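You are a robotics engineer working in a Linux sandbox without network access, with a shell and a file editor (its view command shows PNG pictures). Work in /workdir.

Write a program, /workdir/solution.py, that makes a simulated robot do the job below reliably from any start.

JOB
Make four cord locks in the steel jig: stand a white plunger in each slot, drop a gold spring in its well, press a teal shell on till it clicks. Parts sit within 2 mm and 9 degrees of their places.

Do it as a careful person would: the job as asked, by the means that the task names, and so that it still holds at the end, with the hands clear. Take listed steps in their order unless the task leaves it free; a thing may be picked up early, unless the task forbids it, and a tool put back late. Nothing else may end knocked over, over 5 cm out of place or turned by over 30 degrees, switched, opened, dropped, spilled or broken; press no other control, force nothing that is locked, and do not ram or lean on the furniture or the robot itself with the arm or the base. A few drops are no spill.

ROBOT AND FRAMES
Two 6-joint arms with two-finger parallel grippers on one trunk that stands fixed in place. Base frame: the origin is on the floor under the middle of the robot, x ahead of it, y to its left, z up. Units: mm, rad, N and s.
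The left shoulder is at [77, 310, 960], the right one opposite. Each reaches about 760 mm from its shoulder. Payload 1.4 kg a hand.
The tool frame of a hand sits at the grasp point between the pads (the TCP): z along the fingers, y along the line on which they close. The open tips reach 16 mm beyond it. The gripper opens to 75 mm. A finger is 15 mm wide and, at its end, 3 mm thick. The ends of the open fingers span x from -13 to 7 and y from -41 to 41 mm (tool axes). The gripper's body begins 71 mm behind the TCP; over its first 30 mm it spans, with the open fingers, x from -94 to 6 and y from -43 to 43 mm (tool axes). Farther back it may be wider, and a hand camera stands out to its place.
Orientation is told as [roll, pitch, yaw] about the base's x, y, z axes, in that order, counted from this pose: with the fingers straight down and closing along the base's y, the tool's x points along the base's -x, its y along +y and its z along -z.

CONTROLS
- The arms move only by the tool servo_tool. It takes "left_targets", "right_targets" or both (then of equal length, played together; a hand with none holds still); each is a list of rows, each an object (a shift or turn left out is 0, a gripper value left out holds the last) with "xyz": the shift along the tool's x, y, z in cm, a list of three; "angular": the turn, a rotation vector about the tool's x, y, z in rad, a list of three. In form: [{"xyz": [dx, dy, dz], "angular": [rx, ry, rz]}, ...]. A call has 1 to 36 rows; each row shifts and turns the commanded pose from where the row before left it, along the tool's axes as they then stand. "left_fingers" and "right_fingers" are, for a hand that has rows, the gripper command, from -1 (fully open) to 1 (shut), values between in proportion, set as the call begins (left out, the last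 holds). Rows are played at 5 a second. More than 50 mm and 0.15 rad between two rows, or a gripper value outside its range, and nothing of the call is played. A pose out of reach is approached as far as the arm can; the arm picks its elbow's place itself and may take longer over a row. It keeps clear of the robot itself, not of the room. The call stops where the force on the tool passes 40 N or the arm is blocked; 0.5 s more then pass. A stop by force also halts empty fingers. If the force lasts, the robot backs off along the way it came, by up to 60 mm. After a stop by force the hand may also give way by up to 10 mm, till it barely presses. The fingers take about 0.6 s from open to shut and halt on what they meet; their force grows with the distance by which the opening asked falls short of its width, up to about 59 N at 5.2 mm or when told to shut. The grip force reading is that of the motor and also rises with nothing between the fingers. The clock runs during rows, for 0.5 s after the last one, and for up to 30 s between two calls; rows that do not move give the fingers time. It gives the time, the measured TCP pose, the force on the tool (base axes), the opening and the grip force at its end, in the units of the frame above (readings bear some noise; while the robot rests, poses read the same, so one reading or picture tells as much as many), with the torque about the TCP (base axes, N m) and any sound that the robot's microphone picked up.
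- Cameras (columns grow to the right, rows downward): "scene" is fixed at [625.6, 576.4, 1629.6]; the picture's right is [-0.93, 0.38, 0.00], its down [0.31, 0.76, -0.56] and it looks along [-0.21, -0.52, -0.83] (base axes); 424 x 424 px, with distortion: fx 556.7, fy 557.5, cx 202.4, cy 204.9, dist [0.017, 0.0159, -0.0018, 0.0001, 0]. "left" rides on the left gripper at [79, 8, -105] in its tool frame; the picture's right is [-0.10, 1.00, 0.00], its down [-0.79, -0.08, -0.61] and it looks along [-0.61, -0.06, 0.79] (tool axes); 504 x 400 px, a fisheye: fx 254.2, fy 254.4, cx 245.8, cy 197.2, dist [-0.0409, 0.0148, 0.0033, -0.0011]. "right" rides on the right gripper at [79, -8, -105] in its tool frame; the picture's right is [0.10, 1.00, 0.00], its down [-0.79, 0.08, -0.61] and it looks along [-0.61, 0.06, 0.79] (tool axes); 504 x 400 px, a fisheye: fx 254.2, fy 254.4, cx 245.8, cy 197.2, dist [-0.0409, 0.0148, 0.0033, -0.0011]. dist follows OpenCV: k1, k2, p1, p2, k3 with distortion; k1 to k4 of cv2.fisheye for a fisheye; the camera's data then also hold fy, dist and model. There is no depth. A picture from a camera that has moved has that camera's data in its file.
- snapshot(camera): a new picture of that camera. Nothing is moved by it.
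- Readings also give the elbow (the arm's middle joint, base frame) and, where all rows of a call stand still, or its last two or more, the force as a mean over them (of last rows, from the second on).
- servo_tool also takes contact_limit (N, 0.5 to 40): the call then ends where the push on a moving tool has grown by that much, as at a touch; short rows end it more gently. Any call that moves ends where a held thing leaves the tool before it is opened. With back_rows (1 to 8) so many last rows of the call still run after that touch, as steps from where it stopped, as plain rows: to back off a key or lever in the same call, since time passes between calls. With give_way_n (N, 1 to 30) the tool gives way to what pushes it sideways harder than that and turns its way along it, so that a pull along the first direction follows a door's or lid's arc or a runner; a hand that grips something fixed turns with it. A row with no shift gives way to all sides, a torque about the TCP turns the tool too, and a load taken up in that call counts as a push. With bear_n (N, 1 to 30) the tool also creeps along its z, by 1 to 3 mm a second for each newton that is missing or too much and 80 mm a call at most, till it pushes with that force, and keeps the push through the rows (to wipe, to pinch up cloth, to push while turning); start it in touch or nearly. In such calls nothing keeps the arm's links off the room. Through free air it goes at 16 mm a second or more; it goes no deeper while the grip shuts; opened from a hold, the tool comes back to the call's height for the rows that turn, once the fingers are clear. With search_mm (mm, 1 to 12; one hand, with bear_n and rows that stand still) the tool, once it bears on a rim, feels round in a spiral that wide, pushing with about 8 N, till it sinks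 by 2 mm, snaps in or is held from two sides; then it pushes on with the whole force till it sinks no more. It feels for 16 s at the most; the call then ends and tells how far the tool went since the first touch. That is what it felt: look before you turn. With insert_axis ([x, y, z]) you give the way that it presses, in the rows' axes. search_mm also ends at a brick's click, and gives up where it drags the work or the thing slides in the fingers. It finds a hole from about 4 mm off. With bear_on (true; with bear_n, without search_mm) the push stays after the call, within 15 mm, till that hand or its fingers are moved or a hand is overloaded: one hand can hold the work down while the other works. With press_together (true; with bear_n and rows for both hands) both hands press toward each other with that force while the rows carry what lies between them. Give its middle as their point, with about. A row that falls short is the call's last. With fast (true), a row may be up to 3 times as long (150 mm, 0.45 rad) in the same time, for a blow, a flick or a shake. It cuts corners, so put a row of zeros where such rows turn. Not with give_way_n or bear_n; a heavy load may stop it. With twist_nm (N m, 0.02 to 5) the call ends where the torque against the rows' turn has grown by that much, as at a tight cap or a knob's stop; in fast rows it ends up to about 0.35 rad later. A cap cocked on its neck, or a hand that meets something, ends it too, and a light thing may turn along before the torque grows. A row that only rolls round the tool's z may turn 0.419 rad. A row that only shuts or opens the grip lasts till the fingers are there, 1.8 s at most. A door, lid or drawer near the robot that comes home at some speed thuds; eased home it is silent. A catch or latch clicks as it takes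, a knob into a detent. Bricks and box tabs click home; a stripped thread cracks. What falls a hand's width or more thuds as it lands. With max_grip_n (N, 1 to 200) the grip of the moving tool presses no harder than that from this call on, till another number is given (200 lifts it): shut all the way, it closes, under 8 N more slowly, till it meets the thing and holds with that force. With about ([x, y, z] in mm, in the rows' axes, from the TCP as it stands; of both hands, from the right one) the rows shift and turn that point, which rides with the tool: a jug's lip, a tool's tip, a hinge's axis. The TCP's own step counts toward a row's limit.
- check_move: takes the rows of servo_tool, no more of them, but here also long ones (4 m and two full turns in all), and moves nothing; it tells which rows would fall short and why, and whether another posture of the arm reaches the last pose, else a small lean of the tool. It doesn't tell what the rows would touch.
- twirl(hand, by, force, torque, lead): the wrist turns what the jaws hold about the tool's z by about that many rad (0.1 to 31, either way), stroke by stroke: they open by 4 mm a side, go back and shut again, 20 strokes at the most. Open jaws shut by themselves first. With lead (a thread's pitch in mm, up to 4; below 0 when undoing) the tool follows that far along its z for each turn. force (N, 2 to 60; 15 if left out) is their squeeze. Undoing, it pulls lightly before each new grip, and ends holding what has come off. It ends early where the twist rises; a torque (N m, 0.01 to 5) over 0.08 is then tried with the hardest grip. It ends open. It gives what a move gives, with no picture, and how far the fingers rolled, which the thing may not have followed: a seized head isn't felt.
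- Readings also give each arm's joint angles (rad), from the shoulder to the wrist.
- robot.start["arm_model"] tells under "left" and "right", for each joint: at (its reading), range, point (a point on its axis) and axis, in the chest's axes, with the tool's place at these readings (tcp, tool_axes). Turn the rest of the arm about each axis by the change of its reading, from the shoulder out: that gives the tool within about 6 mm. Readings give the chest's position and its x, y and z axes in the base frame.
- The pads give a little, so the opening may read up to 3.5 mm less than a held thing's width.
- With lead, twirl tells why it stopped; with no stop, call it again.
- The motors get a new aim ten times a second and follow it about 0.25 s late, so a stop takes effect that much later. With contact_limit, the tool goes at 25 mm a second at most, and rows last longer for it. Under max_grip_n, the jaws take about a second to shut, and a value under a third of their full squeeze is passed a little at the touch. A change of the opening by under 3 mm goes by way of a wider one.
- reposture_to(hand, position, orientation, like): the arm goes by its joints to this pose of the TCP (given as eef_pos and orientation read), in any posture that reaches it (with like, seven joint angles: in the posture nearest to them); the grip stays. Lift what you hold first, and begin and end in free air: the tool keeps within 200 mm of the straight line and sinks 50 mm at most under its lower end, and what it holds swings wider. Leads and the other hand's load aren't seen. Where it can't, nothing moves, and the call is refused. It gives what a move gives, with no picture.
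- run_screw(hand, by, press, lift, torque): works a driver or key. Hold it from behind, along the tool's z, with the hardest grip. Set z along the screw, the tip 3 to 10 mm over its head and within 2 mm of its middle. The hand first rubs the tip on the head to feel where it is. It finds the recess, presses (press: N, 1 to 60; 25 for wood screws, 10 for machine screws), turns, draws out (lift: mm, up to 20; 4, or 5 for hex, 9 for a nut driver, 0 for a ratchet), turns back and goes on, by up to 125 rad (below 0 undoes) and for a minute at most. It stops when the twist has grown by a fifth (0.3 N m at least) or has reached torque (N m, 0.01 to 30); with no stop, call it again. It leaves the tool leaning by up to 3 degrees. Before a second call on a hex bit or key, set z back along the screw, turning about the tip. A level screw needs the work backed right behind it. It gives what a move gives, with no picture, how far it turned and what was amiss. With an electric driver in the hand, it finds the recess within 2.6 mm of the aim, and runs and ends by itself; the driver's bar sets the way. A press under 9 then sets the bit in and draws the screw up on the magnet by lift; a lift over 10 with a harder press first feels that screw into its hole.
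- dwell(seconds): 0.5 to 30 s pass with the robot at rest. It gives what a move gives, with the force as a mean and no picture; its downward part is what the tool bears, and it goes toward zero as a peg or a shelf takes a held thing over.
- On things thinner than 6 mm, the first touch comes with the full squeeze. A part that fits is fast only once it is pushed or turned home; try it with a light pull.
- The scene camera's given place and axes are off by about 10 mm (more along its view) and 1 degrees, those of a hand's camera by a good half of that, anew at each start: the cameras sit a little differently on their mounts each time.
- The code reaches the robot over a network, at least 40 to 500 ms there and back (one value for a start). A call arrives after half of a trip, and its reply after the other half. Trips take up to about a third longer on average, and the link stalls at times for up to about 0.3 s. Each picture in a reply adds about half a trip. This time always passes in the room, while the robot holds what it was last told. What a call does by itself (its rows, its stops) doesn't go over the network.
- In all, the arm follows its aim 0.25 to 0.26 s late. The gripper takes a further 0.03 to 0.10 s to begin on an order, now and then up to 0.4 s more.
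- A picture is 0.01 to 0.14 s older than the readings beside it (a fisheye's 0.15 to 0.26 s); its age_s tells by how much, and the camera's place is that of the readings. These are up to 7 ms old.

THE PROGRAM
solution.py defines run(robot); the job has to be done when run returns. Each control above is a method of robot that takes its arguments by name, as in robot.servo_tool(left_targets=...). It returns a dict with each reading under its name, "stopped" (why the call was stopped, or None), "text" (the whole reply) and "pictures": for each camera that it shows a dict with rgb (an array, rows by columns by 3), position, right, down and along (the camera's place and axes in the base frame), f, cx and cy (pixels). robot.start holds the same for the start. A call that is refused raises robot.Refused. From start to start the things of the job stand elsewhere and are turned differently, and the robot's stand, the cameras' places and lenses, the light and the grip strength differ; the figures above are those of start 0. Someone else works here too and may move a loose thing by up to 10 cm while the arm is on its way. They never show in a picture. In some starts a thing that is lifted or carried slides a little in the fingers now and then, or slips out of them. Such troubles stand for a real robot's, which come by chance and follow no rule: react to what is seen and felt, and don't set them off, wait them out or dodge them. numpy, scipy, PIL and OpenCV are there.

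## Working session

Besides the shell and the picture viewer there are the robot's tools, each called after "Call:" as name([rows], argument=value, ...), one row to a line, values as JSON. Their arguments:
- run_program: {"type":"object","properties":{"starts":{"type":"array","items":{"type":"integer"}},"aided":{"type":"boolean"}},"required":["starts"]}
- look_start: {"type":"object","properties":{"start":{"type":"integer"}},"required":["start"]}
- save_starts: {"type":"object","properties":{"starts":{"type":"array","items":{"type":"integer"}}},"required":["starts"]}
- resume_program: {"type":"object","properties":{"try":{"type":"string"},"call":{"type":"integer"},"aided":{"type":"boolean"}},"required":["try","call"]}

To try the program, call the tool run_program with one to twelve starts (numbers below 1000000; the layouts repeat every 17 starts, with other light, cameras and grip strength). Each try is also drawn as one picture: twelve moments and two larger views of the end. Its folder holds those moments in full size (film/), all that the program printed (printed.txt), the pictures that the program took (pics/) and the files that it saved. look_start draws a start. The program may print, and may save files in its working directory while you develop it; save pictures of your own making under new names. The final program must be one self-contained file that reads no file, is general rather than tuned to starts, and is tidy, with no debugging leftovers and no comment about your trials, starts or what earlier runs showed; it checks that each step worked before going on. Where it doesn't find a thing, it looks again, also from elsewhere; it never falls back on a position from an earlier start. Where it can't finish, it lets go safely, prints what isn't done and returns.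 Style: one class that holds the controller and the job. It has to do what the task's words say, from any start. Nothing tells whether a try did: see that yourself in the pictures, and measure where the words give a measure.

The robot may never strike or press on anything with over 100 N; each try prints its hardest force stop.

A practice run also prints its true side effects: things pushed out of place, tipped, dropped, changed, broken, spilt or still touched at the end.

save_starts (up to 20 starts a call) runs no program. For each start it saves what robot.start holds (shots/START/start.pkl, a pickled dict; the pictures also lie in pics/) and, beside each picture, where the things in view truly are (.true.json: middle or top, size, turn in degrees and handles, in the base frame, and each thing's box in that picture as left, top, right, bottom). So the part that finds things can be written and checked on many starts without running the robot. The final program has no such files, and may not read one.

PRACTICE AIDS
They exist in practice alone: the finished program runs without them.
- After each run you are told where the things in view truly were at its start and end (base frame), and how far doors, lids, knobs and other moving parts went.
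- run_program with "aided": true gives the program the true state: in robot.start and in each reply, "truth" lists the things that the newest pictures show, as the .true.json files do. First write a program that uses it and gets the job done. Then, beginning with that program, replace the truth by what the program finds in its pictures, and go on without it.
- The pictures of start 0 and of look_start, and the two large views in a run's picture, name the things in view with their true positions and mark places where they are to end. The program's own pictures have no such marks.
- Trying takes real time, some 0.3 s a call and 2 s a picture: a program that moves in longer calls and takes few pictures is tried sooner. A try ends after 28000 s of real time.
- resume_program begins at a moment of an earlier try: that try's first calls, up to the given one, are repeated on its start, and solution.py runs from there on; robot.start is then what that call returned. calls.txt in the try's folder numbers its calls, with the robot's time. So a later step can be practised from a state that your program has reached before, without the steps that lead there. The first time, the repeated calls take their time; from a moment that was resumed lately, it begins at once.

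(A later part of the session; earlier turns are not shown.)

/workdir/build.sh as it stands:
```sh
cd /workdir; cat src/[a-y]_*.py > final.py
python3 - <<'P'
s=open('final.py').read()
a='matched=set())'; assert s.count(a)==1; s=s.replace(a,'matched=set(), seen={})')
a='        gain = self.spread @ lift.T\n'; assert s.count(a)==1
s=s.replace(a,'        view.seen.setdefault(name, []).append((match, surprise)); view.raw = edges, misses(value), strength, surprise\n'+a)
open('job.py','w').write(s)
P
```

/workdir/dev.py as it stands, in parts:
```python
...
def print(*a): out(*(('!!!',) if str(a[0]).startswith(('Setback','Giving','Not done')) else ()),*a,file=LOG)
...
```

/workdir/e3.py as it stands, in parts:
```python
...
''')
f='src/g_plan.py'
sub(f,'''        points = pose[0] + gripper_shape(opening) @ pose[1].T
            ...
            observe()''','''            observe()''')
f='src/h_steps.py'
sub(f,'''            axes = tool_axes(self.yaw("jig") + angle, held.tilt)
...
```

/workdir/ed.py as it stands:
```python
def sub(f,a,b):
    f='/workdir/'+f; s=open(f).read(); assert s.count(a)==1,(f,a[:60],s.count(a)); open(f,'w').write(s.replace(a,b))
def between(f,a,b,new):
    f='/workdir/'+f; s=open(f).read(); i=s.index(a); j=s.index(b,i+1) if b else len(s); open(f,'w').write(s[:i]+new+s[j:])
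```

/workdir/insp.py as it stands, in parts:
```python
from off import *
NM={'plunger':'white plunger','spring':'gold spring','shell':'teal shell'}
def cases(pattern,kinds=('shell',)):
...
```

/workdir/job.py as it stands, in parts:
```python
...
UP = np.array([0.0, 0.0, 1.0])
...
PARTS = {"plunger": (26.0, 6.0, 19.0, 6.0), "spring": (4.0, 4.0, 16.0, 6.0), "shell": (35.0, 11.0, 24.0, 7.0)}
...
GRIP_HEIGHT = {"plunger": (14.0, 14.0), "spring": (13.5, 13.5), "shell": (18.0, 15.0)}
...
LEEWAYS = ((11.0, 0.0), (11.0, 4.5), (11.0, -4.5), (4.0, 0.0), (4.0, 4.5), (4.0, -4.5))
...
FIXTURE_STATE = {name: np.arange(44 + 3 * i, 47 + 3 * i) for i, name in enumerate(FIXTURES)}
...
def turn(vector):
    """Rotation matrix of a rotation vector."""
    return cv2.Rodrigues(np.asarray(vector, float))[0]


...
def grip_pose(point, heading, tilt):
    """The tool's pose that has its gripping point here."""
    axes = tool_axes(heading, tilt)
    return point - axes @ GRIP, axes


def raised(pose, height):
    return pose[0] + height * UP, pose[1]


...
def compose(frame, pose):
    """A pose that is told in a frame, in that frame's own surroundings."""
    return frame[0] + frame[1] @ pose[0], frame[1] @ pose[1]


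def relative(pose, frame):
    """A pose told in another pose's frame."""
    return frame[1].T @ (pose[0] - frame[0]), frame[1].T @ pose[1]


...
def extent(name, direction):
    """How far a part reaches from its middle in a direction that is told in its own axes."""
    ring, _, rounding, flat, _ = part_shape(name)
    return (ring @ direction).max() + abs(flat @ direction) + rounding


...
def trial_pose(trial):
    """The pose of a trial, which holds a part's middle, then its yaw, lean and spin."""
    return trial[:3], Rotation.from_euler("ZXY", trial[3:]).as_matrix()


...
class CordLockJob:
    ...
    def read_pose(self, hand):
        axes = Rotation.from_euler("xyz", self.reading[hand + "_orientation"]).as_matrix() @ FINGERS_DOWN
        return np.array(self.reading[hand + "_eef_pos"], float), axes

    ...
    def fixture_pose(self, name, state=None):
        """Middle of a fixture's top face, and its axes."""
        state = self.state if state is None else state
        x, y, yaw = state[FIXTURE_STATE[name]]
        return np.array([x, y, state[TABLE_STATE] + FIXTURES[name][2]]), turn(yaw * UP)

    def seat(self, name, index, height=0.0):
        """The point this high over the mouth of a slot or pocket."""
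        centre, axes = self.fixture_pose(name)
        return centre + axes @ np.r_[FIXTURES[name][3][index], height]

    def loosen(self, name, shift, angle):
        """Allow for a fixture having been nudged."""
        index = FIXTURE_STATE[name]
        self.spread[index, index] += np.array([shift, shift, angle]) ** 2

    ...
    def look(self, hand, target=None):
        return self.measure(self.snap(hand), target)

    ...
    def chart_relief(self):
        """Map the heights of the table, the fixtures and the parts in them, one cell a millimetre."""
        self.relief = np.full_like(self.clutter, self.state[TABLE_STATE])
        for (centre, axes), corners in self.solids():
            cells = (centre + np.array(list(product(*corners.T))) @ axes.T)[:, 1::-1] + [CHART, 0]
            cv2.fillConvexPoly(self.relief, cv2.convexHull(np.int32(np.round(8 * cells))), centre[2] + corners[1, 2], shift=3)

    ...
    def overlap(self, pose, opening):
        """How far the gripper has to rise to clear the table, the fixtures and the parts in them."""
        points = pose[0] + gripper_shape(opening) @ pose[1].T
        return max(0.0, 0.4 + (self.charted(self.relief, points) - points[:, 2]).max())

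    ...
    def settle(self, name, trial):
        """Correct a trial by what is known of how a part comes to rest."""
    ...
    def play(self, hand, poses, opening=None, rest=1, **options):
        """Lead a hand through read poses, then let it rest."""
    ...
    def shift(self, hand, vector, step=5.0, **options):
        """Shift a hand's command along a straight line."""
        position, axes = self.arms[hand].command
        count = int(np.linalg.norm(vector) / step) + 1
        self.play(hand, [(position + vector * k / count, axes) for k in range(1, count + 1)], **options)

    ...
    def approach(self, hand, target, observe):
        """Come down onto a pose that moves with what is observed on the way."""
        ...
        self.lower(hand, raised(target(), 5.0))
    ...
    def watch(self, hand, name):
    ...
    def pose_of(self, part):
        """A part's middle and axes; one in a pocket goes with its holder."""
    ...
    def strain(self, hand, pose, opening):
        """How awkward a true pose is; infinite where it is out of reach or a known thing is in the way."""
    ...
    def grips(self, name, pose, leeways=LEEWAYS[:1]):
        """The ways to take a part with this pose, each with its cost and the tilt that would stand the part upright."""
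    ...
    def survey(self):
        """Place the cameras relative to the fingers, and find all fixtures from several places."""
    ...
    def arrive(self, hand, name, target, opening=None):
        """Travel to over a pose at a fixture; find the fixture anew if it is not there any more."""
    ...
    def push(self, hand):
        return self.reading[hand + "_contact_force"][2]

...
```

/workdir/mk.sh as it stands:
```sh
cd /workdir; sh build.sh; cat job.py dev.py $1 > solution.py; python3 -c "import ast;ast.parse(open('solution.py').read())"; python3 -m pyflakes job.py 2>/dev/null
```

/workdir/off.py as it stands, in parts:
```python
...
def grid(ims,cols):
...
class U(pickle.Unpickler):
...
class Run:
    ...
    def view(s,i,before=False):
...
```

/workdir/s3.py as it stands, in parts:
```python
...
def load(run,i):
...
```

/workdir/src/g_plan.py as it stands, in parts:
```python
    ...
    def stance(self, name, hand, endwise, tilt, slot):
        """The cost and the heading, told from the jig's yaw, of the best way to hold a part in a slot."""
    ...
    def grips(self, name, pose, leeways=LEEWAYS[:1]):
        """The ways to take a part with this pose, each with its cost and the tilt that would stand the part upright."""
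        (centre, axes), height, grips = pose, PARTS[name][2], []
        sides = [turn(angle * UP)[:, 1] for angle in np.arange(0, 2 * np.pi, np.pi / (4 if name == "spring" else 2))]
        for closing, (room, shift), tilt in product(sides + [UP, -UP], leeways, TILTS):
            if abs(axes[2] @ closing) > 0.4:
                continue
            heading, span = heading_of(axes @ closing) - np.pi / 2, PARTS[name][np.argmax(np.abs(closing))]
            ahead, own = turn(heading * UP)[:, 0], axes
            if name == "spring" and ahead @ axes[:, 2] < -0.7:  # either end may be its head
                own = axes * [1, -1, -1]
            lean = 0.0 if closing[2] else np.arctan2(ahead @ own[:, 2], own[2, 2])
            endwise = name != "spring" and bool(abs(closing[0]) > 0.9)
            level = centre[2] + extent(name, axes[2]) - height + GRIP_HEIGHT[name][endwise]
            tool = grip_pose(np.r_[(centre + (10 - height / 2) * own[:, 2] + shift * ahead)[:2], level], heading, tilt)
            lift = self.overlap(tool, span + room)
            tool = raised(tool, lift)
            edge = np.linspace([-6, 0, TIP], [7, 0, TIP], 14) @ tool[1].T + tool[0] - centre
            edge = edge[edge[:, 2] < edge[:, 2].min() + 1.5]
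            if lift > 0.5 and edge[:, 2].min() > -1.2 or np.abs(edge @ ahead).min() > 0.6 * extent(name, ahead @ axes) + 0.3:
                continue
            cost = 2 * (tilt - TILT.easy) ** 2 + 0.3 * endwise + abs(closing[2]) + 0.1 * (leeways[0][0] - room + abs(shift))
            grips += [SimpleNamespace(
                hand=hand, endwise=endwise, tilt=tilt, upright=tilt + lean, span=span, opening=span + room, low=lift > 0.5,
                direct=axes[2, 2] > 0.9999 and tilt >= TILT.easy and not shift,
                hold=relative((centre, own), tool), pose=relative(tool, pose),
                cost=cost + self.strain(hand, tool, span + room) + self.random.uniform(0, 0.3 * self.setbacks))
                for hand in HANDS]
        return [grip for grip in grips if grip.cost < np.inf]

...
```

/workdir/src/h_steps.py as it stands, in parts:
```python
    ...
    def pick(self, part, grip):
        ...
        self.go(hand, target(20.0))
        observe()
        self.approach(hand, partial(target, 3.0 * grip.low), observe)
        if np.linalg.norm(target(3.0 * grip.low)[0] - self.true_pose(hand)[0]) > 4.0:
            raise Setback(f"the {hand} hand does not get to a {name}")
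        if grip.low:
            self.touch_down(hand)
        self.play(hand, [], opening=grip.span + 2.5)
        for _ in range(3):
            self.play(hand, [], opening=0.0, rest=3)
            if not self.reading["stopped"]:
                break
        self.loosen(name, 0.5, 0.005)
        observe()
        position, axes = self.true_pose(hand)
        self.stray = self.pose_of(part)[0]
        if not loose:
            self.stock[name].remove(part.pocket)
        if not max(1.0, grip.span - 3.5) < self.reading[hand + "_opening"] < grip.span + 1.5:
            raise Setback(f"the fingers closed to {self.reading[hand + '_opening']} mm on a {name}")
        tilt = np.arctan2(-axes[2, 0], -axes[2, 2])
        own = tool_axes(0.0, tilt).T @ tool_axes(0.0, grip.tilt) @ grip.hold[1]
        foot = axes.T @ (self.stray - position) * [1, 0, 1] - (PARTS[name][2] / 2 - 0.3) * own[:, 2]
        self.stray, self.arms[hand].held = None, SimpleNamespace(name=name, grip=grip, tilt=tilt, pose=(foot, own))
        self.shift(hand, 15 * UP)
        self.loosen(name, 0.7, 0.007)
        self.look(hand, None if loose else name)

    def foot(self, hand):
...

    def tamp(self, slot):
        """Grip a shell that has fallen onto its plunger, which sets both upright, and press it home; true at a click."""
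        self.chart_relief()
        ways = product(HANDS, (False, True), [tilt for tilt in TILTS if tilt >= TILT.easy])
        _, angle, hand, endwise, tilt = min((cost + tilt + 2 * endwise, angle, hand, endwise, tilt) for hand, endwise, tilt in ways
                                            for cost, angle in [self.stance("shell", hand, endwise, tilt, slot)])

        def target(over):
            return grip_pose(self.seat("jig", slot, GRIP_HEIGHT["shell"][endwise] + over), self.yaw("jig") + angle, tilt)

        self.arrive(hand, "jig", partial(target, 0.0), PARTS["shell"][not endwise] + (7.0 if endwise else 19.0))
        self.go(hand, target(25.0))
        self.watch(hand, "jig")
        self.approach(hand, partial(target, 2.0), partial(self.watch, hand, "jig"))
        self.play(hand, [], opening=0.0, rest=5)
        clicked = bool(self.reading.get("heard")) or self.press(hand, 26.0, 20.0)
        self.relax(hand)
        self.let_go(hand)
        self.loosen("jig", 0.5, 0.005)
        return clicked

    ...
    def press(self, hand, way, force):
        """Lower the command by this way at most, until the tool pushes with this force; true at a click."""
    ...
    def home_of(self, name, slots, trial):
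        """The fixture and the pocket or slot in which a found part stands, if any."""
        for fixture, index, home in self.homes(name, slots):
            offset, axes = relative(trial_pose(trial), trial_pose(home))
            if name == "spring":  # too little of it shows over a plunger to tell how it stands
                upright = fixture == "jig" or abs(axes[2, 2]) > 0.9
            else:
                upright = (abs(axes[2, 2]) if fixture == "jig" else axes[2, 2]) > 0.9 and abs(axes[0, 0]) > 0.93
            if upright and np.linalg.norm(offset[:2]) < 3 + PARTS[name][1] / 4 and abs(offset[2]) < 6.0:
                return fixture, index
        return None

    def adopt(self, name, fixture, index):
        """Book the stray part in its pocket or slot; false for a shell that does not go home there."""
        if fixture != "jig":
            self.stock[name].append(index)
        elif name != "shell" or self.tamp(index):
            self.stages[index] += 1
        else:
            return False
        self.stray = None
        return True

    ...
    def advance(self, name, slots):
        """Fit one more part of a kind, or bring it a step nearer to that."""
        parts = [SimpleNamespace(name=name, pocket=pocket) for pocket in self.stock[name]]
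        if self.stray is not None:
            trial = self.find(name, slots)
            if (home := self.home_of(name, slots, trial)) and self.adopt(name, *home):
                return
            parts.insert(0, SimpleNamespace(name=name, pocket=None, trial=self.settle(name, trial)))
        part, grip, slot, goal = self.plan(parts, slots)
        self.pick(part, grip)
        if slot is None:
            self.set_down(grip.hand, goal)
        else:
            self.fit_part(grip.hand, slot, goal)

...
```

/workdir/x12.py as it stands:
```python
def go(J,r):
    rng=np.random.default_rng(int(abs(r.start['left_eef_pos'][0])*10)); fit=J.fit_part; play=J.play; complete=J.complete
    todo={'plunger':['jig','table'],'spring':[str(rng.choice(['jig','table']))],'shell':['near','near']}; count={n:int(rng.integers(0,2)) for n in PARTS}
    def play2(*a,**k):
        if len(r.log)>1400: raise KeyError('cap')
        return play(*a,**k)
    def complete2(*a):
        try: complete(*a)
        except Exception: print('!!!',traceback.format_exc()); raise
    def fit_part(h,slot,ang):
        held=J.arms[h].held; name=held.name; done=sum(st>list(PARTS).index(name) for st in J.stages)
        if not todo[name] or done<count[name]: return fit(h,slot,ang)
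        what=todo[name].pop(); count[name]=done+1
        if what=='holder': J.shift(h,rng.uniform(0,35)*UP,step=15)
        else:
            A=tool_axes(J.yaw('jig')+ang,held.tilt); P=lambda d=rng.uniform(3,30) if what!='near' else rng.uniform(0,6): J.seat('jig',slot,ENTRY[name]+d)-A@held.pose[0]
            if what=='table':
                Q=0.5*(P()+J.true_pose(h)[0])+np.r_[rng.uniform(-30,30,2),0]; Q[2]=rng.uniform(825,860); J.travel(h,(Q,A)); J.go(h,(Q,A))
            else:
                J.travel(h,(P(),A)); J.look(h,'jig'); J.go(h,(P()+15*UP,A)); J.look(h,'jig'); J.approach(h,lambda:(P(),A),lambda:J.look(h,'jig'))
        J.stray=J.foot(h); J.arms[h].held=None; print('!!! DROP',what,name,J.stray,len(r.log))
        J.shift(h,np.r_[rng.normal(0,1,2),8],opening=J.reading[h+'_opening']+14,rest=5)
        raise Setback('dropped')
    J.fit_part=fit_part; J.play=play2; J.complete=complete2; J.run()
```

View /workdir/pics/m.png

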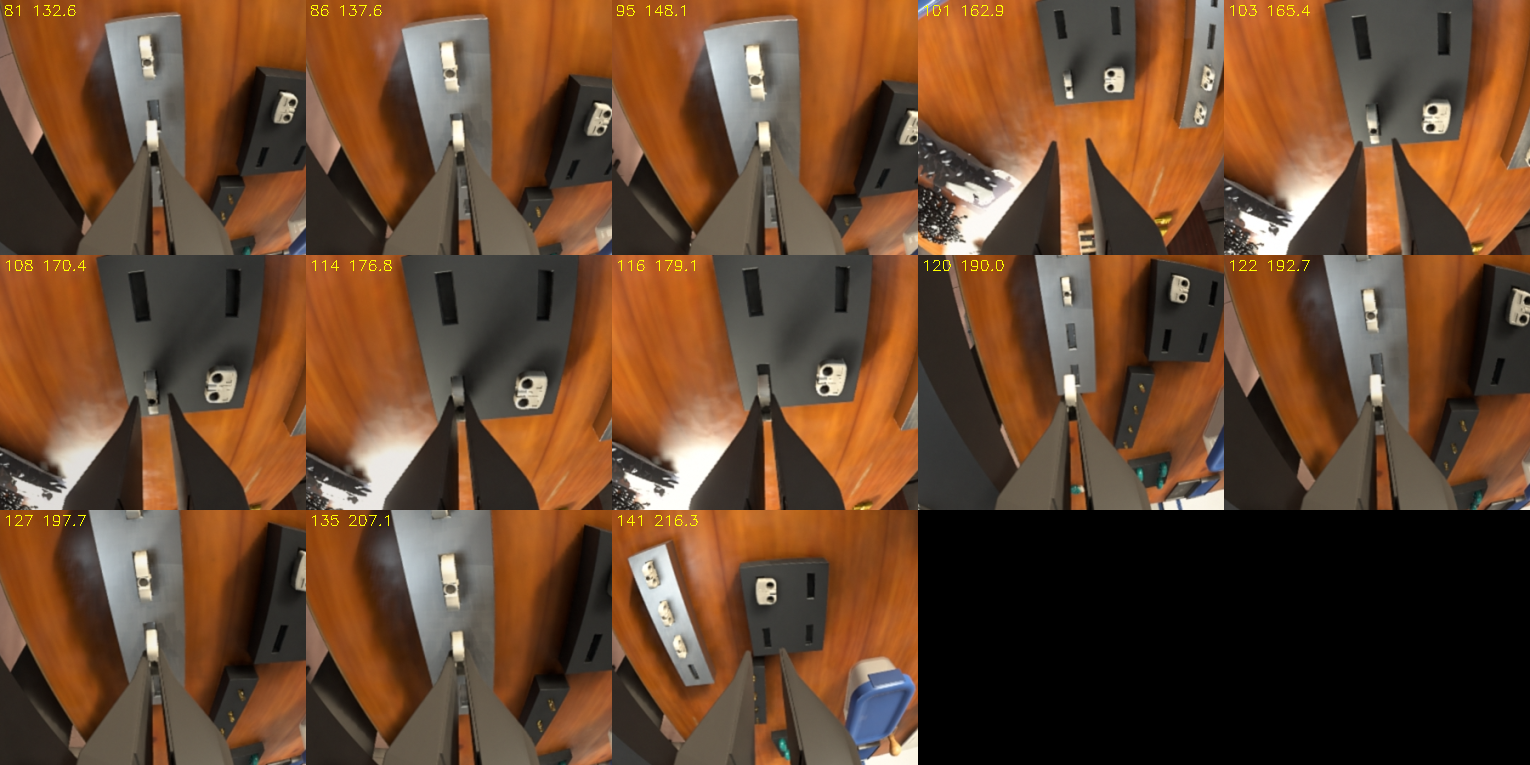

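```bash
cd /workdir; python3 - <<'P'
import cv2,glob,numpy as np
from off import grid
d='runs/025_start1007'
snaps=[l.split() for l in open(d+'/calls.txt') if 'snapshot' in l]
files=sorted((f for f in glob.glob(d+'/pics/*.png') if int(f.split('/')[-1].split('_')[0])),key=lambda f:int(f.split('/')[-1].split('_')[0]))
ims=[]
for s,f in zip(snaps,files):
    if 40<float(s[1])<131:
        im=cv2.resize(cv2.imread(f)[0:300,70:430],None,fx=0.85,fy=0.85,interpolation=cv2.INTER_AREA); cv2.putText(im,s[0]+' '+s[1],(3,15),0,0.5,(0,255,255)); ims.append(im)
cv2.imwrite('pics/m.png',grid(ims,5))
P
```

```text
(no output)
```

View /workdir/pics/m.png

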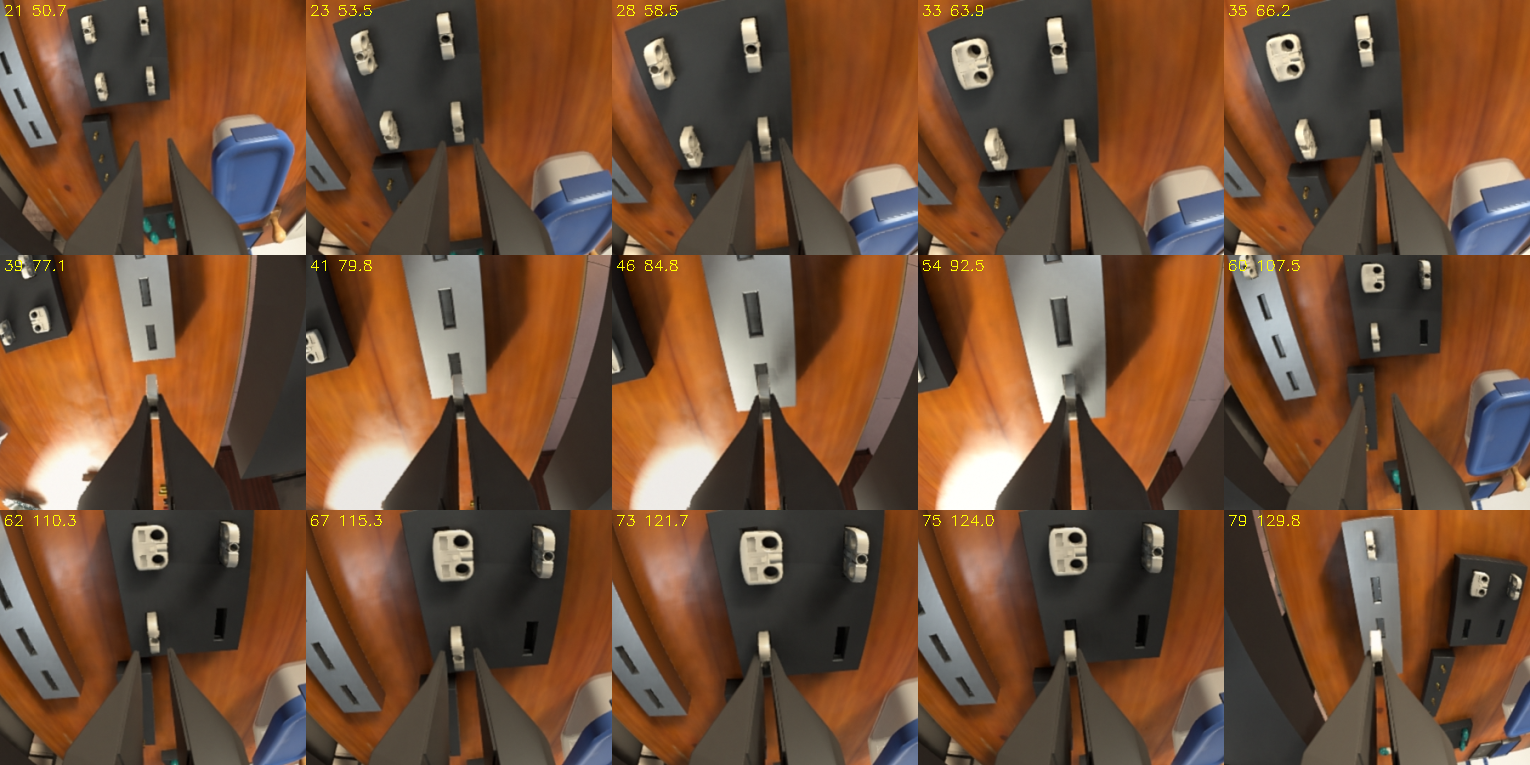

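```bash
cd /workdir; cat > s34.py <<'P'
import pickle,glob,sys,numpy as np
np.set_printoptions(suppress=True,precision=1,linewidth=200)
D={}
for d in sorted(sum([glob.glob(f'runs/{a}_start*') for a in sys.argv[1:]],[])):
    try: L=pickle.load(open(d+'/log.pkl','rb'))
    except Exception: continue
    prev=None; lastT={}
    for i,(n,k,r) in enumerate(L):
        if n!='servo_tool': continue
        h='left' if 'left_targets' in k else 'right'
        if prev and prev[h+'_grip_force']<4 and r[h+'_grip_force']>=4 and r[h+'_opening']>2 and r[h+'_opening']<12.5:
            kind='spring' if r[h+'_opening']<4.2 else 'plunger' if r[h+'_opening']<7 else 'shell'
            dp=np.subtract(r[h+'_eef_pos'],prev[h+'_eef_pos']); do=np.subtract(r[h+'_orientation'],prev[h+'_orientation'])
            D.setdefault(kind,[]).append((np.linalg.norm(dp),np.degrees(np.linalg.norm(do)),bool(r['stopped']),r[h+'_opening'],r[h+'_grip_force']))
        prev=r
for k,v in D.items():
    v=np.array(v,float); print(k,len(v),'stops',v[:,2].sum(),'shift',np.percentile(v[:,0],[50,75,90,97,100]),'turn',np.percentile(v[:,1],[50,75,90,97,100]),'open',np.percentile(v[:,3],[0,50,100]),'grip',np.percentile(v[:,4],[0,50,100]))
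P
python3 s34.py 021 022 023 024; grep -h 'fingers closed' runs/02[0-4]*/dev.txt | sort | uniq -c | sort -rn | head; grep -l 'max_grip_n' runs/*/solution.py x*.py | head
```

```text
plunger 203 stops 3.0 shift [0.6 0.9 1.4 1.9 4.5] turn [0.1 0.2 0.3 0.5 0.8] open [4.6 5.2 5.8] grip [52.3 56.9 60.4]
spring 201 stops 0.0 shift [0.4 0.7 1.1 1.6 3.2] turn [0.1 0.2 0.3 0.4 0.8] open [2.1 2.5 3. ] grip [52.3 57.1 60.7]
shell 234 stops 0.0 shift [ 0.6  1.   1.4  3.2 60.3] turn [0.1 0.2 0.3 0.4 0.6] open [ 9.6 10.  10.5] grip [52.3 56.9 60.4]
      9 !!! Setback: the fingers closed to 0.0 mm on a spring.
      8 !!! Setback: the fingers closed to 0.0 mm on a shell.
      3 !!! Setback: the fingers closed to 0.1 mm on a spring.
      1 !!! Setback: the fingers closed to 0.1 mm on a shell.
```

```bash
cd /workdir; cat > x13.py <<'P'
def go(J,r):
    J.survey(); J.chart_relief(); name='plunger'; rng=np.random.default_rng(int(abs(r.start['left_eef_pos'][0])*10))
    for pocket in range(4):
        part=SimpleNamespace(name=name,pocket=pocket); grip=min((g for g in J.grips(name,J.pose_of(part)) if g.direct and not g.endwise),key=lambda g:g.cost); hand=grip.hand
        J.arrive(hand,name,lambda:compose(J.pose_of(part),grip.pose),grip.opening); J.go(hand,raised(compose(J.pose_of(part),grip.pose),20.0))
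        for off in (1.5,-1.5,0.0):
            yaw=rng.choice([-0.04,0.04])
            for var in rng.permutation(4):
                def target(over=0.0):
                    p,A=compose(J.pose_of(part),grip.pose); return p+over*UP+off*A[:,1],turn(yaw*UP)@A
                J.watch(hand,name); J.approach(hand,target,lambda:J.watch(hand,name))
                if var in (0,2,3): J.play(hand,[],opening=grip.span+2.5,max_grip_n=200)
                a=J.read_pose(hand); n=len(r.log); f0=J.reading[hand+'_contact_force']
                if var==0: J.play(hand,[],opening=0.0,rest=3,max_grip_n=200)
                elif var==1: J.play(hand,[],opening=0.0,rest=8,max_grip_n=7)
                elif var==2: J.play(hand,[],opening=grip.span-1.7,rest=3)
                else: J.play(hand,[],opening=0.0,rest=6,max_grip_n=7)
                R=J.reading; b=J.read_pose(hand); before=J.state[FIXTURE_STATE[name]].copy(); J.loosen(name,1.0,0.01); J.look(hand,name); d=J.state[FIXTURE_STATE[name]]-before
                T=[(t['centre'][2],t['tilt']) for t in r.truth if t['name']=='white plunger']
                print('EXP',var,off,int(bool(R['stopped'])),round(float(np.linalg.norm(b[0]-a[0])),2),round(float(np.linalg.norm(d[:2])),2),round(float(abs(np.degrees(d[2]))),2),R[hand+'_opening'],R[hand+'_grip_force'],round(float(np.linalg.norm(np.subtract(R[hand+'_contact_force'],f0))),1),T)
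                J.play(hand,[],opening=grip.opening,rest=3,max_grip_n=200); J.shift(hand,11*UP); J.loosen(name,0.7,0.007)
P
sh mk.sh x13.py
```

```text
(no output)
```

Call:
run_program(starts=[128,123,110,115], aided=true)

```text
start 128: the program ran to its end; ended at 450 s after 511 calls; force stops 0; side effects: none; picture: runs/026_start128/film.png
truly, at the start (base frame, mm): steel jig middle [365.0, 40.0, 750.0], turned -90.0 degrees; white plunger middle [240.0, 231.0, 762.0], turned -96.0 degrees; white plunger middle [235.0, 171.0, 762.0], turned -96.0 degrees; white plunger middle [288.0, 226.0, 762.0], turned -96.0 degrees; white plunger middle [282.0, 166.0, 762.0], turned -96.0 degrees; teal shell middle [338.0, -139.0, 763.0], turned -107.0 degrees; teal shell middle [320.0, -196.0, 763.0], turned -107.0 degrees; teal shell middle [384.0, -154.0, 763.0], turned -107.0 degrees; teal shell middle [366.0, -211.0, 763.0], turned -107.0 degrees; plunger holder middle [261.0, 199.0, 749.0], turned -96.0 degrees; spring holder middle [282.0, 50.0, 749.0], turned -76.0 degrees; lid middle [510.0, 100.0, 799.0], turned 98.0 degrees; shell holder middle [352.0, -175.0, 749.0], turned -107.0 degrees; finished teal lock middle [245.0, -120.0, 746.0], turned -78.0 degrees; lidded box for finished locks middle [510.0, 100.0, 770.0], turned 98.0 degrees; ink pad middle [570.0, -200.0, 748.0], turned 90.0 degrees
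truly, at the end (base frame, mm): steel jig middle [365.0, 40.0, 750.0], turned -90.0 degrees; white plunger middle [245.0, 232.0, 762.0], turned -99.0 degrees; white plunger middle [235.0, 173.0, 762.0], turned -99.0 degrees; white plunger middle [291.0, 224.0, 762.0], turned -97.0 degrees; white plunger middle [282.0, 166.0, 762.0], turned -99.0 degrees; teal shell middle [338.0, -139.0, 763.0], turned -107.0 degrees; teal shell middle [320.0, -196.0, 763.0], turned -107.0 degrees; teal shell middle [384.0, -154.0, 763.0], turned -107.0 degrees; teal shell middle [366.0, -211.0, 763.0], turned -107.0 degrees; plunger holder middle [263.0, 199.0, 749.0], turned -99.0 degrees; spring holder middle [282.0, 50.0, 749.0], turned -76.0 degrees; lid middle [510.0, 100.0, 799.0], turned 98.0 degrees; lidded box for finished locks middle [510.0, 100.0, 770.0], turned 98.0 degrees; finished teal lock middle [245.0, -120.0, 746.0], turned -78.0 degrees; clear bag of shells middle [597.0, 408.0, 752.0]; shell holder middle [352.0, -175.0, 749.0], turned -107.0 degrees
END stages [0, 0, 0, 0] calls 512

start 123: the program ran to its end; ended at 804 s after 695 calls; force stops 0; side effects: none; picture: runs/026_start123/film.png
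truly, at the start (base frame, mm): steel jig middle [248.0, 255.0, 750.0], turned -88.0 degrees; white plunger middle [346.0, 287.0, 762.0], turned -89.0 degrees; white plunger middle [347.0, 227.0, 762.0], turned -89.0 degrees; white plunger middle [394.0, 288.0, 762.0], turned -89.0 degrees; white plunger middle [395.0, 228.0, 762.0], turned -89.0 degrees; teal shell middle [365.0, -39.0, 763.0], turned -79.0 degrees; teal shell middle [377.0, -98.0, 763.0], turned -79.0 degrees; teal shell middle [412.0, -30.0, 763.0], turned -79.0 degrees; teal shell middle [424.0, -89.0, 763.0], turned -79.0 degrees; plunger holder middle [370.0, 258.0, 749.0], turned -89.0 degrees; spring holder middle [325.0, 114.0, 749.0], turned -92.0 degrees; lid middle [510.0, 100.0, 799.0], turned 98.0 degrees; lidded box for finished locks middle [510.0, 100.0, 770.0], turned 98.0 degrees; finished teal lock middle [245.0, -120.0, 746.0], turned -78.0 degrees; clear bag of shells middle [597.0, 408.0, 752.0]; shell holder middle [395.0, -64.0, 749.0], turned -79.0 degrees
truly, at the end (base frame, mm): steel jig middle [248.0, 255.0, 750.0], turned -88.0 degrees; white plunger middle [348.0, 288.0, 762.0], turned -95.0 degrees; white plunger middle [341.0, 229.0, 762.0], turned -96.0 degrees; white plunger middle [396.0, 283.0, 762.0], turned -97.0 degrees; white plunger middle [389.0, 224.0, 762.0], turned -97.0 degrees; teal shell middle [365.0, -39.0, 763.0], turned -79.0 degrees; teal shell middle [377.0, -98.0, 763.0], turned -79.0 degrees; teal shell middle [412.0, -30.0, 763.0], turned -79.0 degrees; teal shell middle [424.0, -89.0, 763.0], turned -79.0 degrees; plunger holder middle [368.0, 256.0, 749.0], turned -96.0 degrees; spring holder middle [325.0, 114.0, 749.0], turned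 -92.0 degrees; lid middle [510.0, 100.0, 799.0], turned 98.0 degrees; lidded box for finished locks middle [510.0, 100.0, 770.0], turned 98.0 degrees; clear bag of shells middle [597.0, 408.0, 752.0]; narrow yellow prong middle [217.0, 613.0, 745.0], turned -94.0 degrees; shell holder middle [395.0, -64.0, 749.0], turned -79.0 degrees
END stages [0, 0, 0, 0] calls 696

start 110: the program ran to its end; ended at 543 s after 545 calls; force stops 0; side effects: none; picture: runs/026_start110/film.png
truly, at the start (base frame, mm): steel jig middle [465.0, -60.0, 750.0], turned -90.0 degrees; white plunger middle [391.0, 158.0, 762.0], turned -84.0 degrees; white plunger middle [397.0, 98.0, 762.0], turned -84.0 degrees; white plunger middle [439.0, 163.0, 762.0], turned -84.0 degrees; white plunger middle [445.0, 104.0, 762.0], turned -84.0 degrees; teal shell middle [475.0, -217.0, 763.0], turned -93.0 degrees; teal shell middle [472.0, -277.0, 763.0], turned -93.0 degrees; teal shell middle [523.0, -219.0, 763.0], turned -93.0 degrees; teal shell middle [520.0, -279.0, 763.0], turned -93.0 degrees; spring holder middle [340.0, -28.0, 749.0], turned -121.0 degrees; finished teal lock middle [345.0, -220.0, 746.0], turned -78.0 degrees; plunger holder middle [418.0, 131.0, 749.0], turned -84.0 degrees; shell holder middle [497.0, -248.0, 749.0], turned -93.0 degrees; lid middle [610.0, 0.0, 799.0], turned 98.0 degrees; lidded box for finished locks middle [610.0, 0.0, 770.0], turned 98.0 degrees; ink pad middle [670.0, -300.0, 748.0], turned 90.0 degrees
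truly, at the end (base frame, mm): steel jig middle [465.0, -60.0, 750.0], turned -90.0 degrees; white plunger middle [383.0, 155.0, 762.0], turned -81.0 degrees; white plunger middle [392.0, 95.0, 762.0], turned -83.0 degrees; white plunger middle [430.0, 161.0, 762.0], turned -82.0 degrees; white plunger middle [440.0, 102.0, 762.0], turned -81.0 degrees; teal shell middle [475.0, -217.0, 763.0], turned -93.0 degrees; teal shell middle [472.0, -277.0, 763.0], turned -93.0 degrees; teal shell middle [523.0, -219.0, 763.0], turned -93.0 degrees; teal shell middle [520.0, -279.0, 763.0], turned -93.0 degrees; plunger holder middle [411.0, 128.0, 749.0], turned -82.0 degrees; spring holder middle [340.0, -28.0, 749.0], turned -121.0 degrees; lid middle [610.0, 0.0, 799.0], turned 98.0 degrees; lidded box for finished locks middle [610.0, 0.0, 770.0], turned 98.0 degrees; finished teal lock middle [345.0, -220.0, 746.0], turned -78.0 degrees; shell holder middle [497.0, -248.0, 749.0], turned -93.0 degrees; clear bag of shells middle [697.0, 308.0, 752.0]
END stages [0, 0, 0, 0] calls 546

start 115: the program ran to its end; ended at 426 s after 356 calls; force stops 0; side effects: none; picture: runs/026_start115/film.png
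truly, at the start (base frame, mm): steel jig middle [249.0, 287.0, 750.0], turned -101.0 degrees; white plunger middle [355.0, 230.0, 762.0], turned -96.0 degrees; white plunger middle [349.0, 170.0, 762.0], turned -96.0 degrees; gold spring middle [245.0, 70.0, 760.0], turned -179.0 degrees; white plunger middle [403.0, 225.0, 762.0], turned -96.0 degrees; gold spring middle [258.0, 37.0, 760.0], turned -109.0 degrees; white plunger middle [396.0, 165.0, 762.0], turned -96.0 degrees; gold spring middle [271.0, 3.0, 760.0], turned -39.0 degrees; teal shell middle [319.0, -100.0, 763.0], turned -64.0 degrees; teal shell middle [345.0, -154.0, 763.0], turned -64.0 degrees; teal shell middle [362.0, -79.0, 763.0], turned -64.0 degrees; teal shell middle [388.0, -133.0, 763.0], turned -64.0 degrees; spring holder middle [252.0, 54.0, 749.0], turned -69.0 degrees; plunger holder middle [376.0, 198.0, 749.0], turned -96.0 degrees; finished teal lock middle [245.0, -120.0, 746.0], turned -78.0 degrees; shell holder middle [354.0, -117.0, 749.0], turned -64.0 degrees
truly, at the end (base frame, mm): steel jig middle [249.0, 287.0, 750.0], turned -101.0 degrees; white plunger middle [348.0, 231.0, 762.0], turned -99.0 degrees; white plunger middle [338.0, 172.0, 762.0], turned -101.0 degrees; gold spring middle [245.0, 70.0, 760.0], turned -179.0 degrees; white plunger middle [396.0, 223.0, 762.0], turned -99.0 degrees; gold spring middle [258.0, 37.0, 760.0], turned -109.0 degrees; white plunger middle [386.0, 164.0, 762.0], turned -99.0 degrees; gold spring middle [271.0, 3.0, 760.0], turned -39.0 degrees; teal shell middle [319.0, -100.0, 763.0], turned -64.0 degrees; teal shell middle [345.0, -154.0, 763.0], turned -64.0 degrees; teal shell middle [362.0, -79.0, 763.0],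 turned -64.0 degrees; teal shell middle [388.0, -133.0, 763.0], turned -64.0 degrees; plunger holder middle [367.0, 198.0, 749.0], turned -99.0 degrees; spring holder middle [252.0, 54.0, 749.0], turned -69.0 degrees; lid middle [510.0, 100.0, 799.0], turned 98.0 degrees; lidded box for finished locks middle [510.0, 100.0, 770.0], turned 98.0 degrees
END stages [0, 0, 0, 0] calls 357
```

```bash
cd /workdir; grep -h '^EXP' runs/026*/dev.txt | python3 -c "
import sys,numpy as np
np.set_printoptions(suppress=True,precision=2,linewidth=200)
R=[l.split(None,10) for l in sys.stdin]; A=np.array([r[1:10] for r in R],float); tl=np.array([max(t[1] for t in eval(r[10])) for r in R])
for v in range(4):
    m=A[:,0]==v; a=A[m]; print(v,len(a),'stops',a[:,2].sum(),*[n+str(np.percentile(a[:,k],[50,90,100])) for n,k in (('hand',3),('holder',4),('yaw',5),('F',8))],'open',np.percentile(a[:,6],[0,50,100]),'grip',np.percentile(a[:,7],[0,50,100]),'tilt',np.percentile(tl[m],[50,90,100]))
"; tail -5 runs/026_start115/dev.txt | cut -c1-200; grep -B3 '^EXP [123]' runs/026_start110/dev.txt | grep -v look | sed -n 1,12p | cut -c1-150
```

```text
0 36 stops 0.0 hand[0.55 1.05 1.32] holder[0.36 1.03 1.46] yaw[0.1  0.68 1.36] F[1.75 3.45 5.6 ] open [4.7 5.1 5.5] grip [52.5  54.85 58.5 ] tilt [1. 2. 2.]
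1 36 stops 0.0 hand[0.97 1.79 3.  ] holder[0.4  0.9  1.49] yaw[0.07 0.46 0.84] F[2.05 3.65 5.4 ] open [5.4 5.8 6.2] grip [4.8 7.1 9.2] tilt [1. 2. 3.]
2 36 stops 0.0 hand[0.6  1.21 1.61] holder[0.35 0.96 1.49] yaw[0.12 0.49 0.88] F[1.6 2.6 3.8] open [5.4 5.7 6. ] grip [ 8.3 12.3 13.9] tilt [0.5 1.  2. ]
3 36 stops 0.0 hand[0.6  1.45 2.53] holder[0.41 0.99 1.32] yaw[0.12 0.6  0.76] F[2.05 3.45 4.5 ] open [5.5 5.8 6. ] grip [5.5 7.3 8.4] tilt [1. 1. 3.]
    part=SimpleNamespace(name=name,pocket=pocket); grip=min((g for g in J.grips(name,J.pose_of(part)) if g.direct and not g.endwise),key=lambda g:g.cost); hand=grip.hand
                                                        ~~~^^^^^^^^^^^^^^^^^^^^^^^^^^^^^^^^^^^^^^^^^^^^^^^^^^^^^^^^^^^^^^^^^^^^^^^^^^^^^^^^^^^^^^^^^^^^^^
ValueError: min() iterable argument is empty

END stages [0, 0, 0, 0] calls 357
    44 l t 68.6 [388.8, 150.9, 780.2] F [-1.6, 2.1, 1.0] op 17.3 0.0  
    45 l t 71.7 [389.7, 151.1, 779.9] F [2.1, -1.5, 2.6] op 5.9 4.8  
EXP 1 1.5 0 0.97 0.8 0.1 5.9 4.8 5.4 [(762.0, 1), (762.0, 0), (762.0, 0), (762.0, 0)]
--
    58 l t 82.9 [389.8, 151.1, 779.3] F [-1.1, 0.5, 0.2] op 7.7 0.0  
    59 l t 84.7 [389.9, 151.5, 779.4] F [-2.2, 1.7, 1.2] op 5.7 12.6  
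EXP 2 1.5 0 0.42 0.29 0.07 5.7 12.6 1.9 [(762.0, 1), (762.0, 0), (762.0, 0), (762.0, 0)]
--
    73 l t 96.4 [390.0, 151.2, 778.4] F [-2.3, 0.4, 1.2] op 9.1 0.0  
    74 l t 98.5 [389.9, 150.6, 778.8] F [-2.2, 1.6, 0.3] op 6.0 5.6  
EXP 3 1.5 0 0.73 0.5 0.14 6.0 5.6 1.5 [(762.0, 1), (762.0, 0), (762.0, 0), (762.0, 0)]
--
```

```bash
cd /workdir; cp -r src src_bak7; python3 - <<'P'
from ed import *
sub('src/h_steps.py','''        for _ in range(3):
            self.play(hand, [], opening=0.0, rest=3)
            if not self.reading["stopped"]:
                break
''','''        for _ in range(3):  # a hard grip on a flat part would wedge it in its pocket and jolt the holder
            self.play(hand, [], opening=0.0 if loose or name == "spring" else grip.span - 2.2, rest=3)
            if not self.reading["stopped"]:
                break
''')
sub('src/h_steps.py','''        self.shift(hand, 15 * UP)
        self.loosen(name, 0.7, 0.007)
''','''        self.shift(hand, 15 * UP)
        self.play(hand, [], opening=0.0, rest=2)
        self.loosen(name, 0.7, 0.007)
''')
# cocked shells
sub('src/h_steps.py','''    def tamp(self, slot):
        """Grip a shell that has fallen onto its plunger, which sets both upright, and press it home; true at a click."""
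''','''    def tamp(self, slot, trial):
        """Grip a shell that has fallen onto its plunger, which sets both upright, and press it home; true at a click."""
''')
sub('src/h_steps.py','''            return grip_pose(self.seat("jig", slot, GRIP_HEIGHT["shell"][endwise] + over), self.yaw("jig") + angle, tilt)

        self.arrive(hand, "jig", partial(target, 0.0), PARTS["shell"][not endwise] + (7.0 if endwise else 19.0))
        self.go(hand, target(25.0))
        self.watch(hand, "jig")
        self.approach(hand, partial(target, 2.0), partial(self.watch, hand, "jig"))
        self.play(hand, [], opening=0.0, rest=5)
        clicked = bool(self.reading.get("heard")) or self.press(hand, 26.0, 20.0)
''','''            return grip_pose(self.seat("jig", slot, height + over), self.yaw("jig") + angle, tilt)

        self.arrive(hand, "jig", partial(target, 0.0), span + (7.0 if endwise else 42.0))
        self.go(hand, target(25.0))
        self.watch(hand, "jig")
        self.approach(hand, partial(target, 0.0), partial(self.watch, hand, "jig"))
        for opening in np.linspace(self.reading[hand + "_opening"], span - 2.2, 2 if endwise else 7)[1:]:
            self.play(hand, [], opening=opening)
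        self.play(hand, [], opening=0.0, rest=3)
        clicked = bool(self.reading.get("heard")) or self.reading[hand + "_opening"] < span + 1.5 and self.press(hand, 32.0, 20.0)
''')
sub('src/h_steps.py','''                                            for cost, angle in [self.stance("shell", hand, endwise, tilt, slot)])
''','''                                            for cost, angle in [self.stance("shell", hand, endwise, tilt, slot)])
        span = PARTS["shell"][not endwise]
        height = max(trial[2] - self.seat("jig", slot, PARTS["shell"][2] / 2)[2], 1.0) + GRIP_HEIGHT["shell"][endwise]
''')
sub('src/h_steps.py','''            if upright and np.linalg.norm(offset[:2]) < 3 + PARTS[name][1] / 4 and abs(offset[2]) < 6.0:
                return fixture, index
''','''            if upright and np.linalg.norm(offset[:2]) < 3 + PARTS[name][1] / 4 and abs(offset[2]) < 6.0:
                return fixture, index
            if (name, fixture) == ("shell", "jig") and min(abs(axes[2, 2]) + 0.2, abs(axes[0, 0])) > 0.9 and np.all(
                    np.abs(offset - 8.5 * UP) < [5.0, 14.0, 4.5]):  # it hangs cocked on the plunger
                return fixture, index
''')
sub('src/h_steps.py','def adopt(self, name, fixture, index):','def adopt(self, name, trial, fixture, index):')
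sub('src/h_steps.py','self.tamp(index):','self.tamp(index, trial):')
sub('src/h_steps.py','self.adopt(name, *home)','self.adopt(name, trial, *home)')
# deeper grips
sub('src/g_plan.py','''            level = centre[2] + extent(name, axes[2]) - height + GRIP_HEIGHT[name][endwise]
''','''            level = centre[2] + extent(name, axes[2]) - height + GRIP_HEIGHT[name][endwise] - abs(shift)
''')
sub('src/g_plan.py','''            edge = edge[edge[:, 2] < edge[:, 2].min() + 1.5]
            if lift > 0.5 and edge[:, 2].min() > -1.2 or np.abs(edge @ ahead).min() > 0.6 * extent(name, ahead @ axes) + 0.3:
                continue
''','''            lowest = edge[:, 2].min()
            edge = edge[edge[:, 2] < max(lowest + 1.5, abs(axes[2, 2]) * height / 2 - 4.5)]
            if lift > 0.5 and lowest > -1.2 or np.abs(edge @ ahead).min() > 0.6 * extent(name, ahead @ axes) + 0.3:
                continue
''')
P
sh build.sh; cat > t32.py <<'P'
from off import *
import warnings; warnings.simplefilter('ignore')
for run,look in (('024_start117',441),('024_start120',266),('023_start103',333)):
    R=Run(run); notes=U(open(R.dir+'/notes.pkl','rb')).load(); R.view(look); J=R.J
    J.clutter=np.kron([n for n in notes if n[0]=='clutter'][0][1],np.ones((5,5))).astype(np.float32)
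    n=next(n for n in notes if n[0]=='inspect' and look in n[5]); t=J.settle(n[1],n[7]); J.chart_relief()
    G=J.grips(n[1],trial_pose(t),LEEWAYS); print(run,t,len(G),[(g.hand,g.tilt,g.opening,g.low,round(g.cost,2)) for g in sorted(G,key=lambda g:g.cost)[:4]])
P
python3 t32.py
```

```text
024_start117 [279.1  271.95 752.94  -1.23   0.     0.  ] 0 []
024_start120 [385.99  33.3  749.6   -0.21   0.     0.  ] 0 []
023_start103 [394.47  24.09 741.99  -1.03   0.     1.57] 0 []
```

```bash
cd /workdir; cat > t33.py <<'P'
from off import *
import warnings; warnings.simplefilter('ignore')
R=Run('024_start117'); notes=U(open(R.dir+'/notes.pkl','rb')).load(); R.view(441); J=R.J
J.clutter=np.kron([n for n in notes if n[0]=='clutter'][0][1],np.ones((5,5))).astype(np.float32)
n=next(n for n in notes if n[0]=='inspect' and 441 in n[5]); t=J.settle(n[1],n[7]); J.chart_relief()
print(relative(trial_pose(t),J.fixture_pose('jig'))[0],J.yaw('jig'),J.state[56])
for h in np.arange(-180,180,15):
    o=''
    for tilt in (-0.35,0,0.17,0.44,0.68,0.84):
        best=None
        for sh in (0,-4.5,4.5):
            ahead=turn(np.radians(h)*UP)[:,0]; tool=grip_pose(t[:3]+sh*ahead+(5.5-abs(sh))*UP,np.radians(h),tilt); ov=J.overlap(tool,8)
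            if best is None or ov<best[0]: best=ov,sh,J.strain('left',raised(tool,ov),8)
        o+=' | %4.1f %4.1f %4.1f'%best
    if '| 0.0' in o.replace('|  ','| '): print(h,o)
P
python3 t33.py
```

```text
[ 66.05 -26.92 -12.64] -1.4212630121073555 744.9767863465869
-180  |  0.0  4.5  inf |  0.0  4.5  inf |  1.3  4.5  inf |  9.3  4.5  inf | 11.3  4.5  inf | 12.2  0.0  inf
-165  |  0.0  4.5  inf |  0.0  4.5  inf |  1.3  4.5  inf |  9.3  4.5  inf | 11.3  4.5  inf | 12.2  0.0  inf
-150  |  0.0  4.5  inf |  6.0  4.5  inf | 10.1  4.5  inf | 12.0  4.5  inf | 13.7  4.5  inf | 12.2  0.0  inf
0  | 19.4  0.0  0.0 | 10.5  0.0  0.0 |  9.7  0.0  0.0 |  7.6 -4.5  inf |  5.5 -4.5  inf |  0.0 -4.5  inf
15  | 19.4  0.0  0.0 | 10.5  0.0  0.0 |  9.7  0.0  0.0 |  7.6 -4.5  inf |  1.2 -4.5  inf |  0.0 -4.5  inf
```

```bash
cd /workdir; sed "s/todo={'plunger.*$/todo={'plunger':[],'spring':[],'shell':['near','near','near']}; count={n:0 for n in PARTS}/; s/rng.uniform(0,6): J.seat('jig',slot,ENTRY\[name\]+d)/rng.uniform(2,9),e=np.r_[rng.normal(0,1.2,2),0]: e+J.seat('jig',slot,ENTRY[name]+d)/; s/>1400/>1100/" x12.py > x14.py; grep -n 'todo={\|lambda d' x14.py | cut -c1-260; sh mk.sh x14.py; (nohup sh -c 'python3 t31.py 11 70 > o_c.txt 2>&1; python3 t31.py 12 70 > o_d.txt 2>&1' >/dev/null 2>&1 &)
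```

```text
3:    todo={'plunger':[],'spring':[],'shell':['near','near','near']}; count={n:0 for n in PARTS}
16:            A=tool_axes(J.yaw('jig')+ang,held.tilt); P=lambda d=rng.uniform(3,30) if what!='near' else rng.uniform(2,9),e=np.r_[rng.normal(0,1.2,2),0]: e+J.seat('jig',slot,ENTRY[name]+d)-A@held.pose[0]
```

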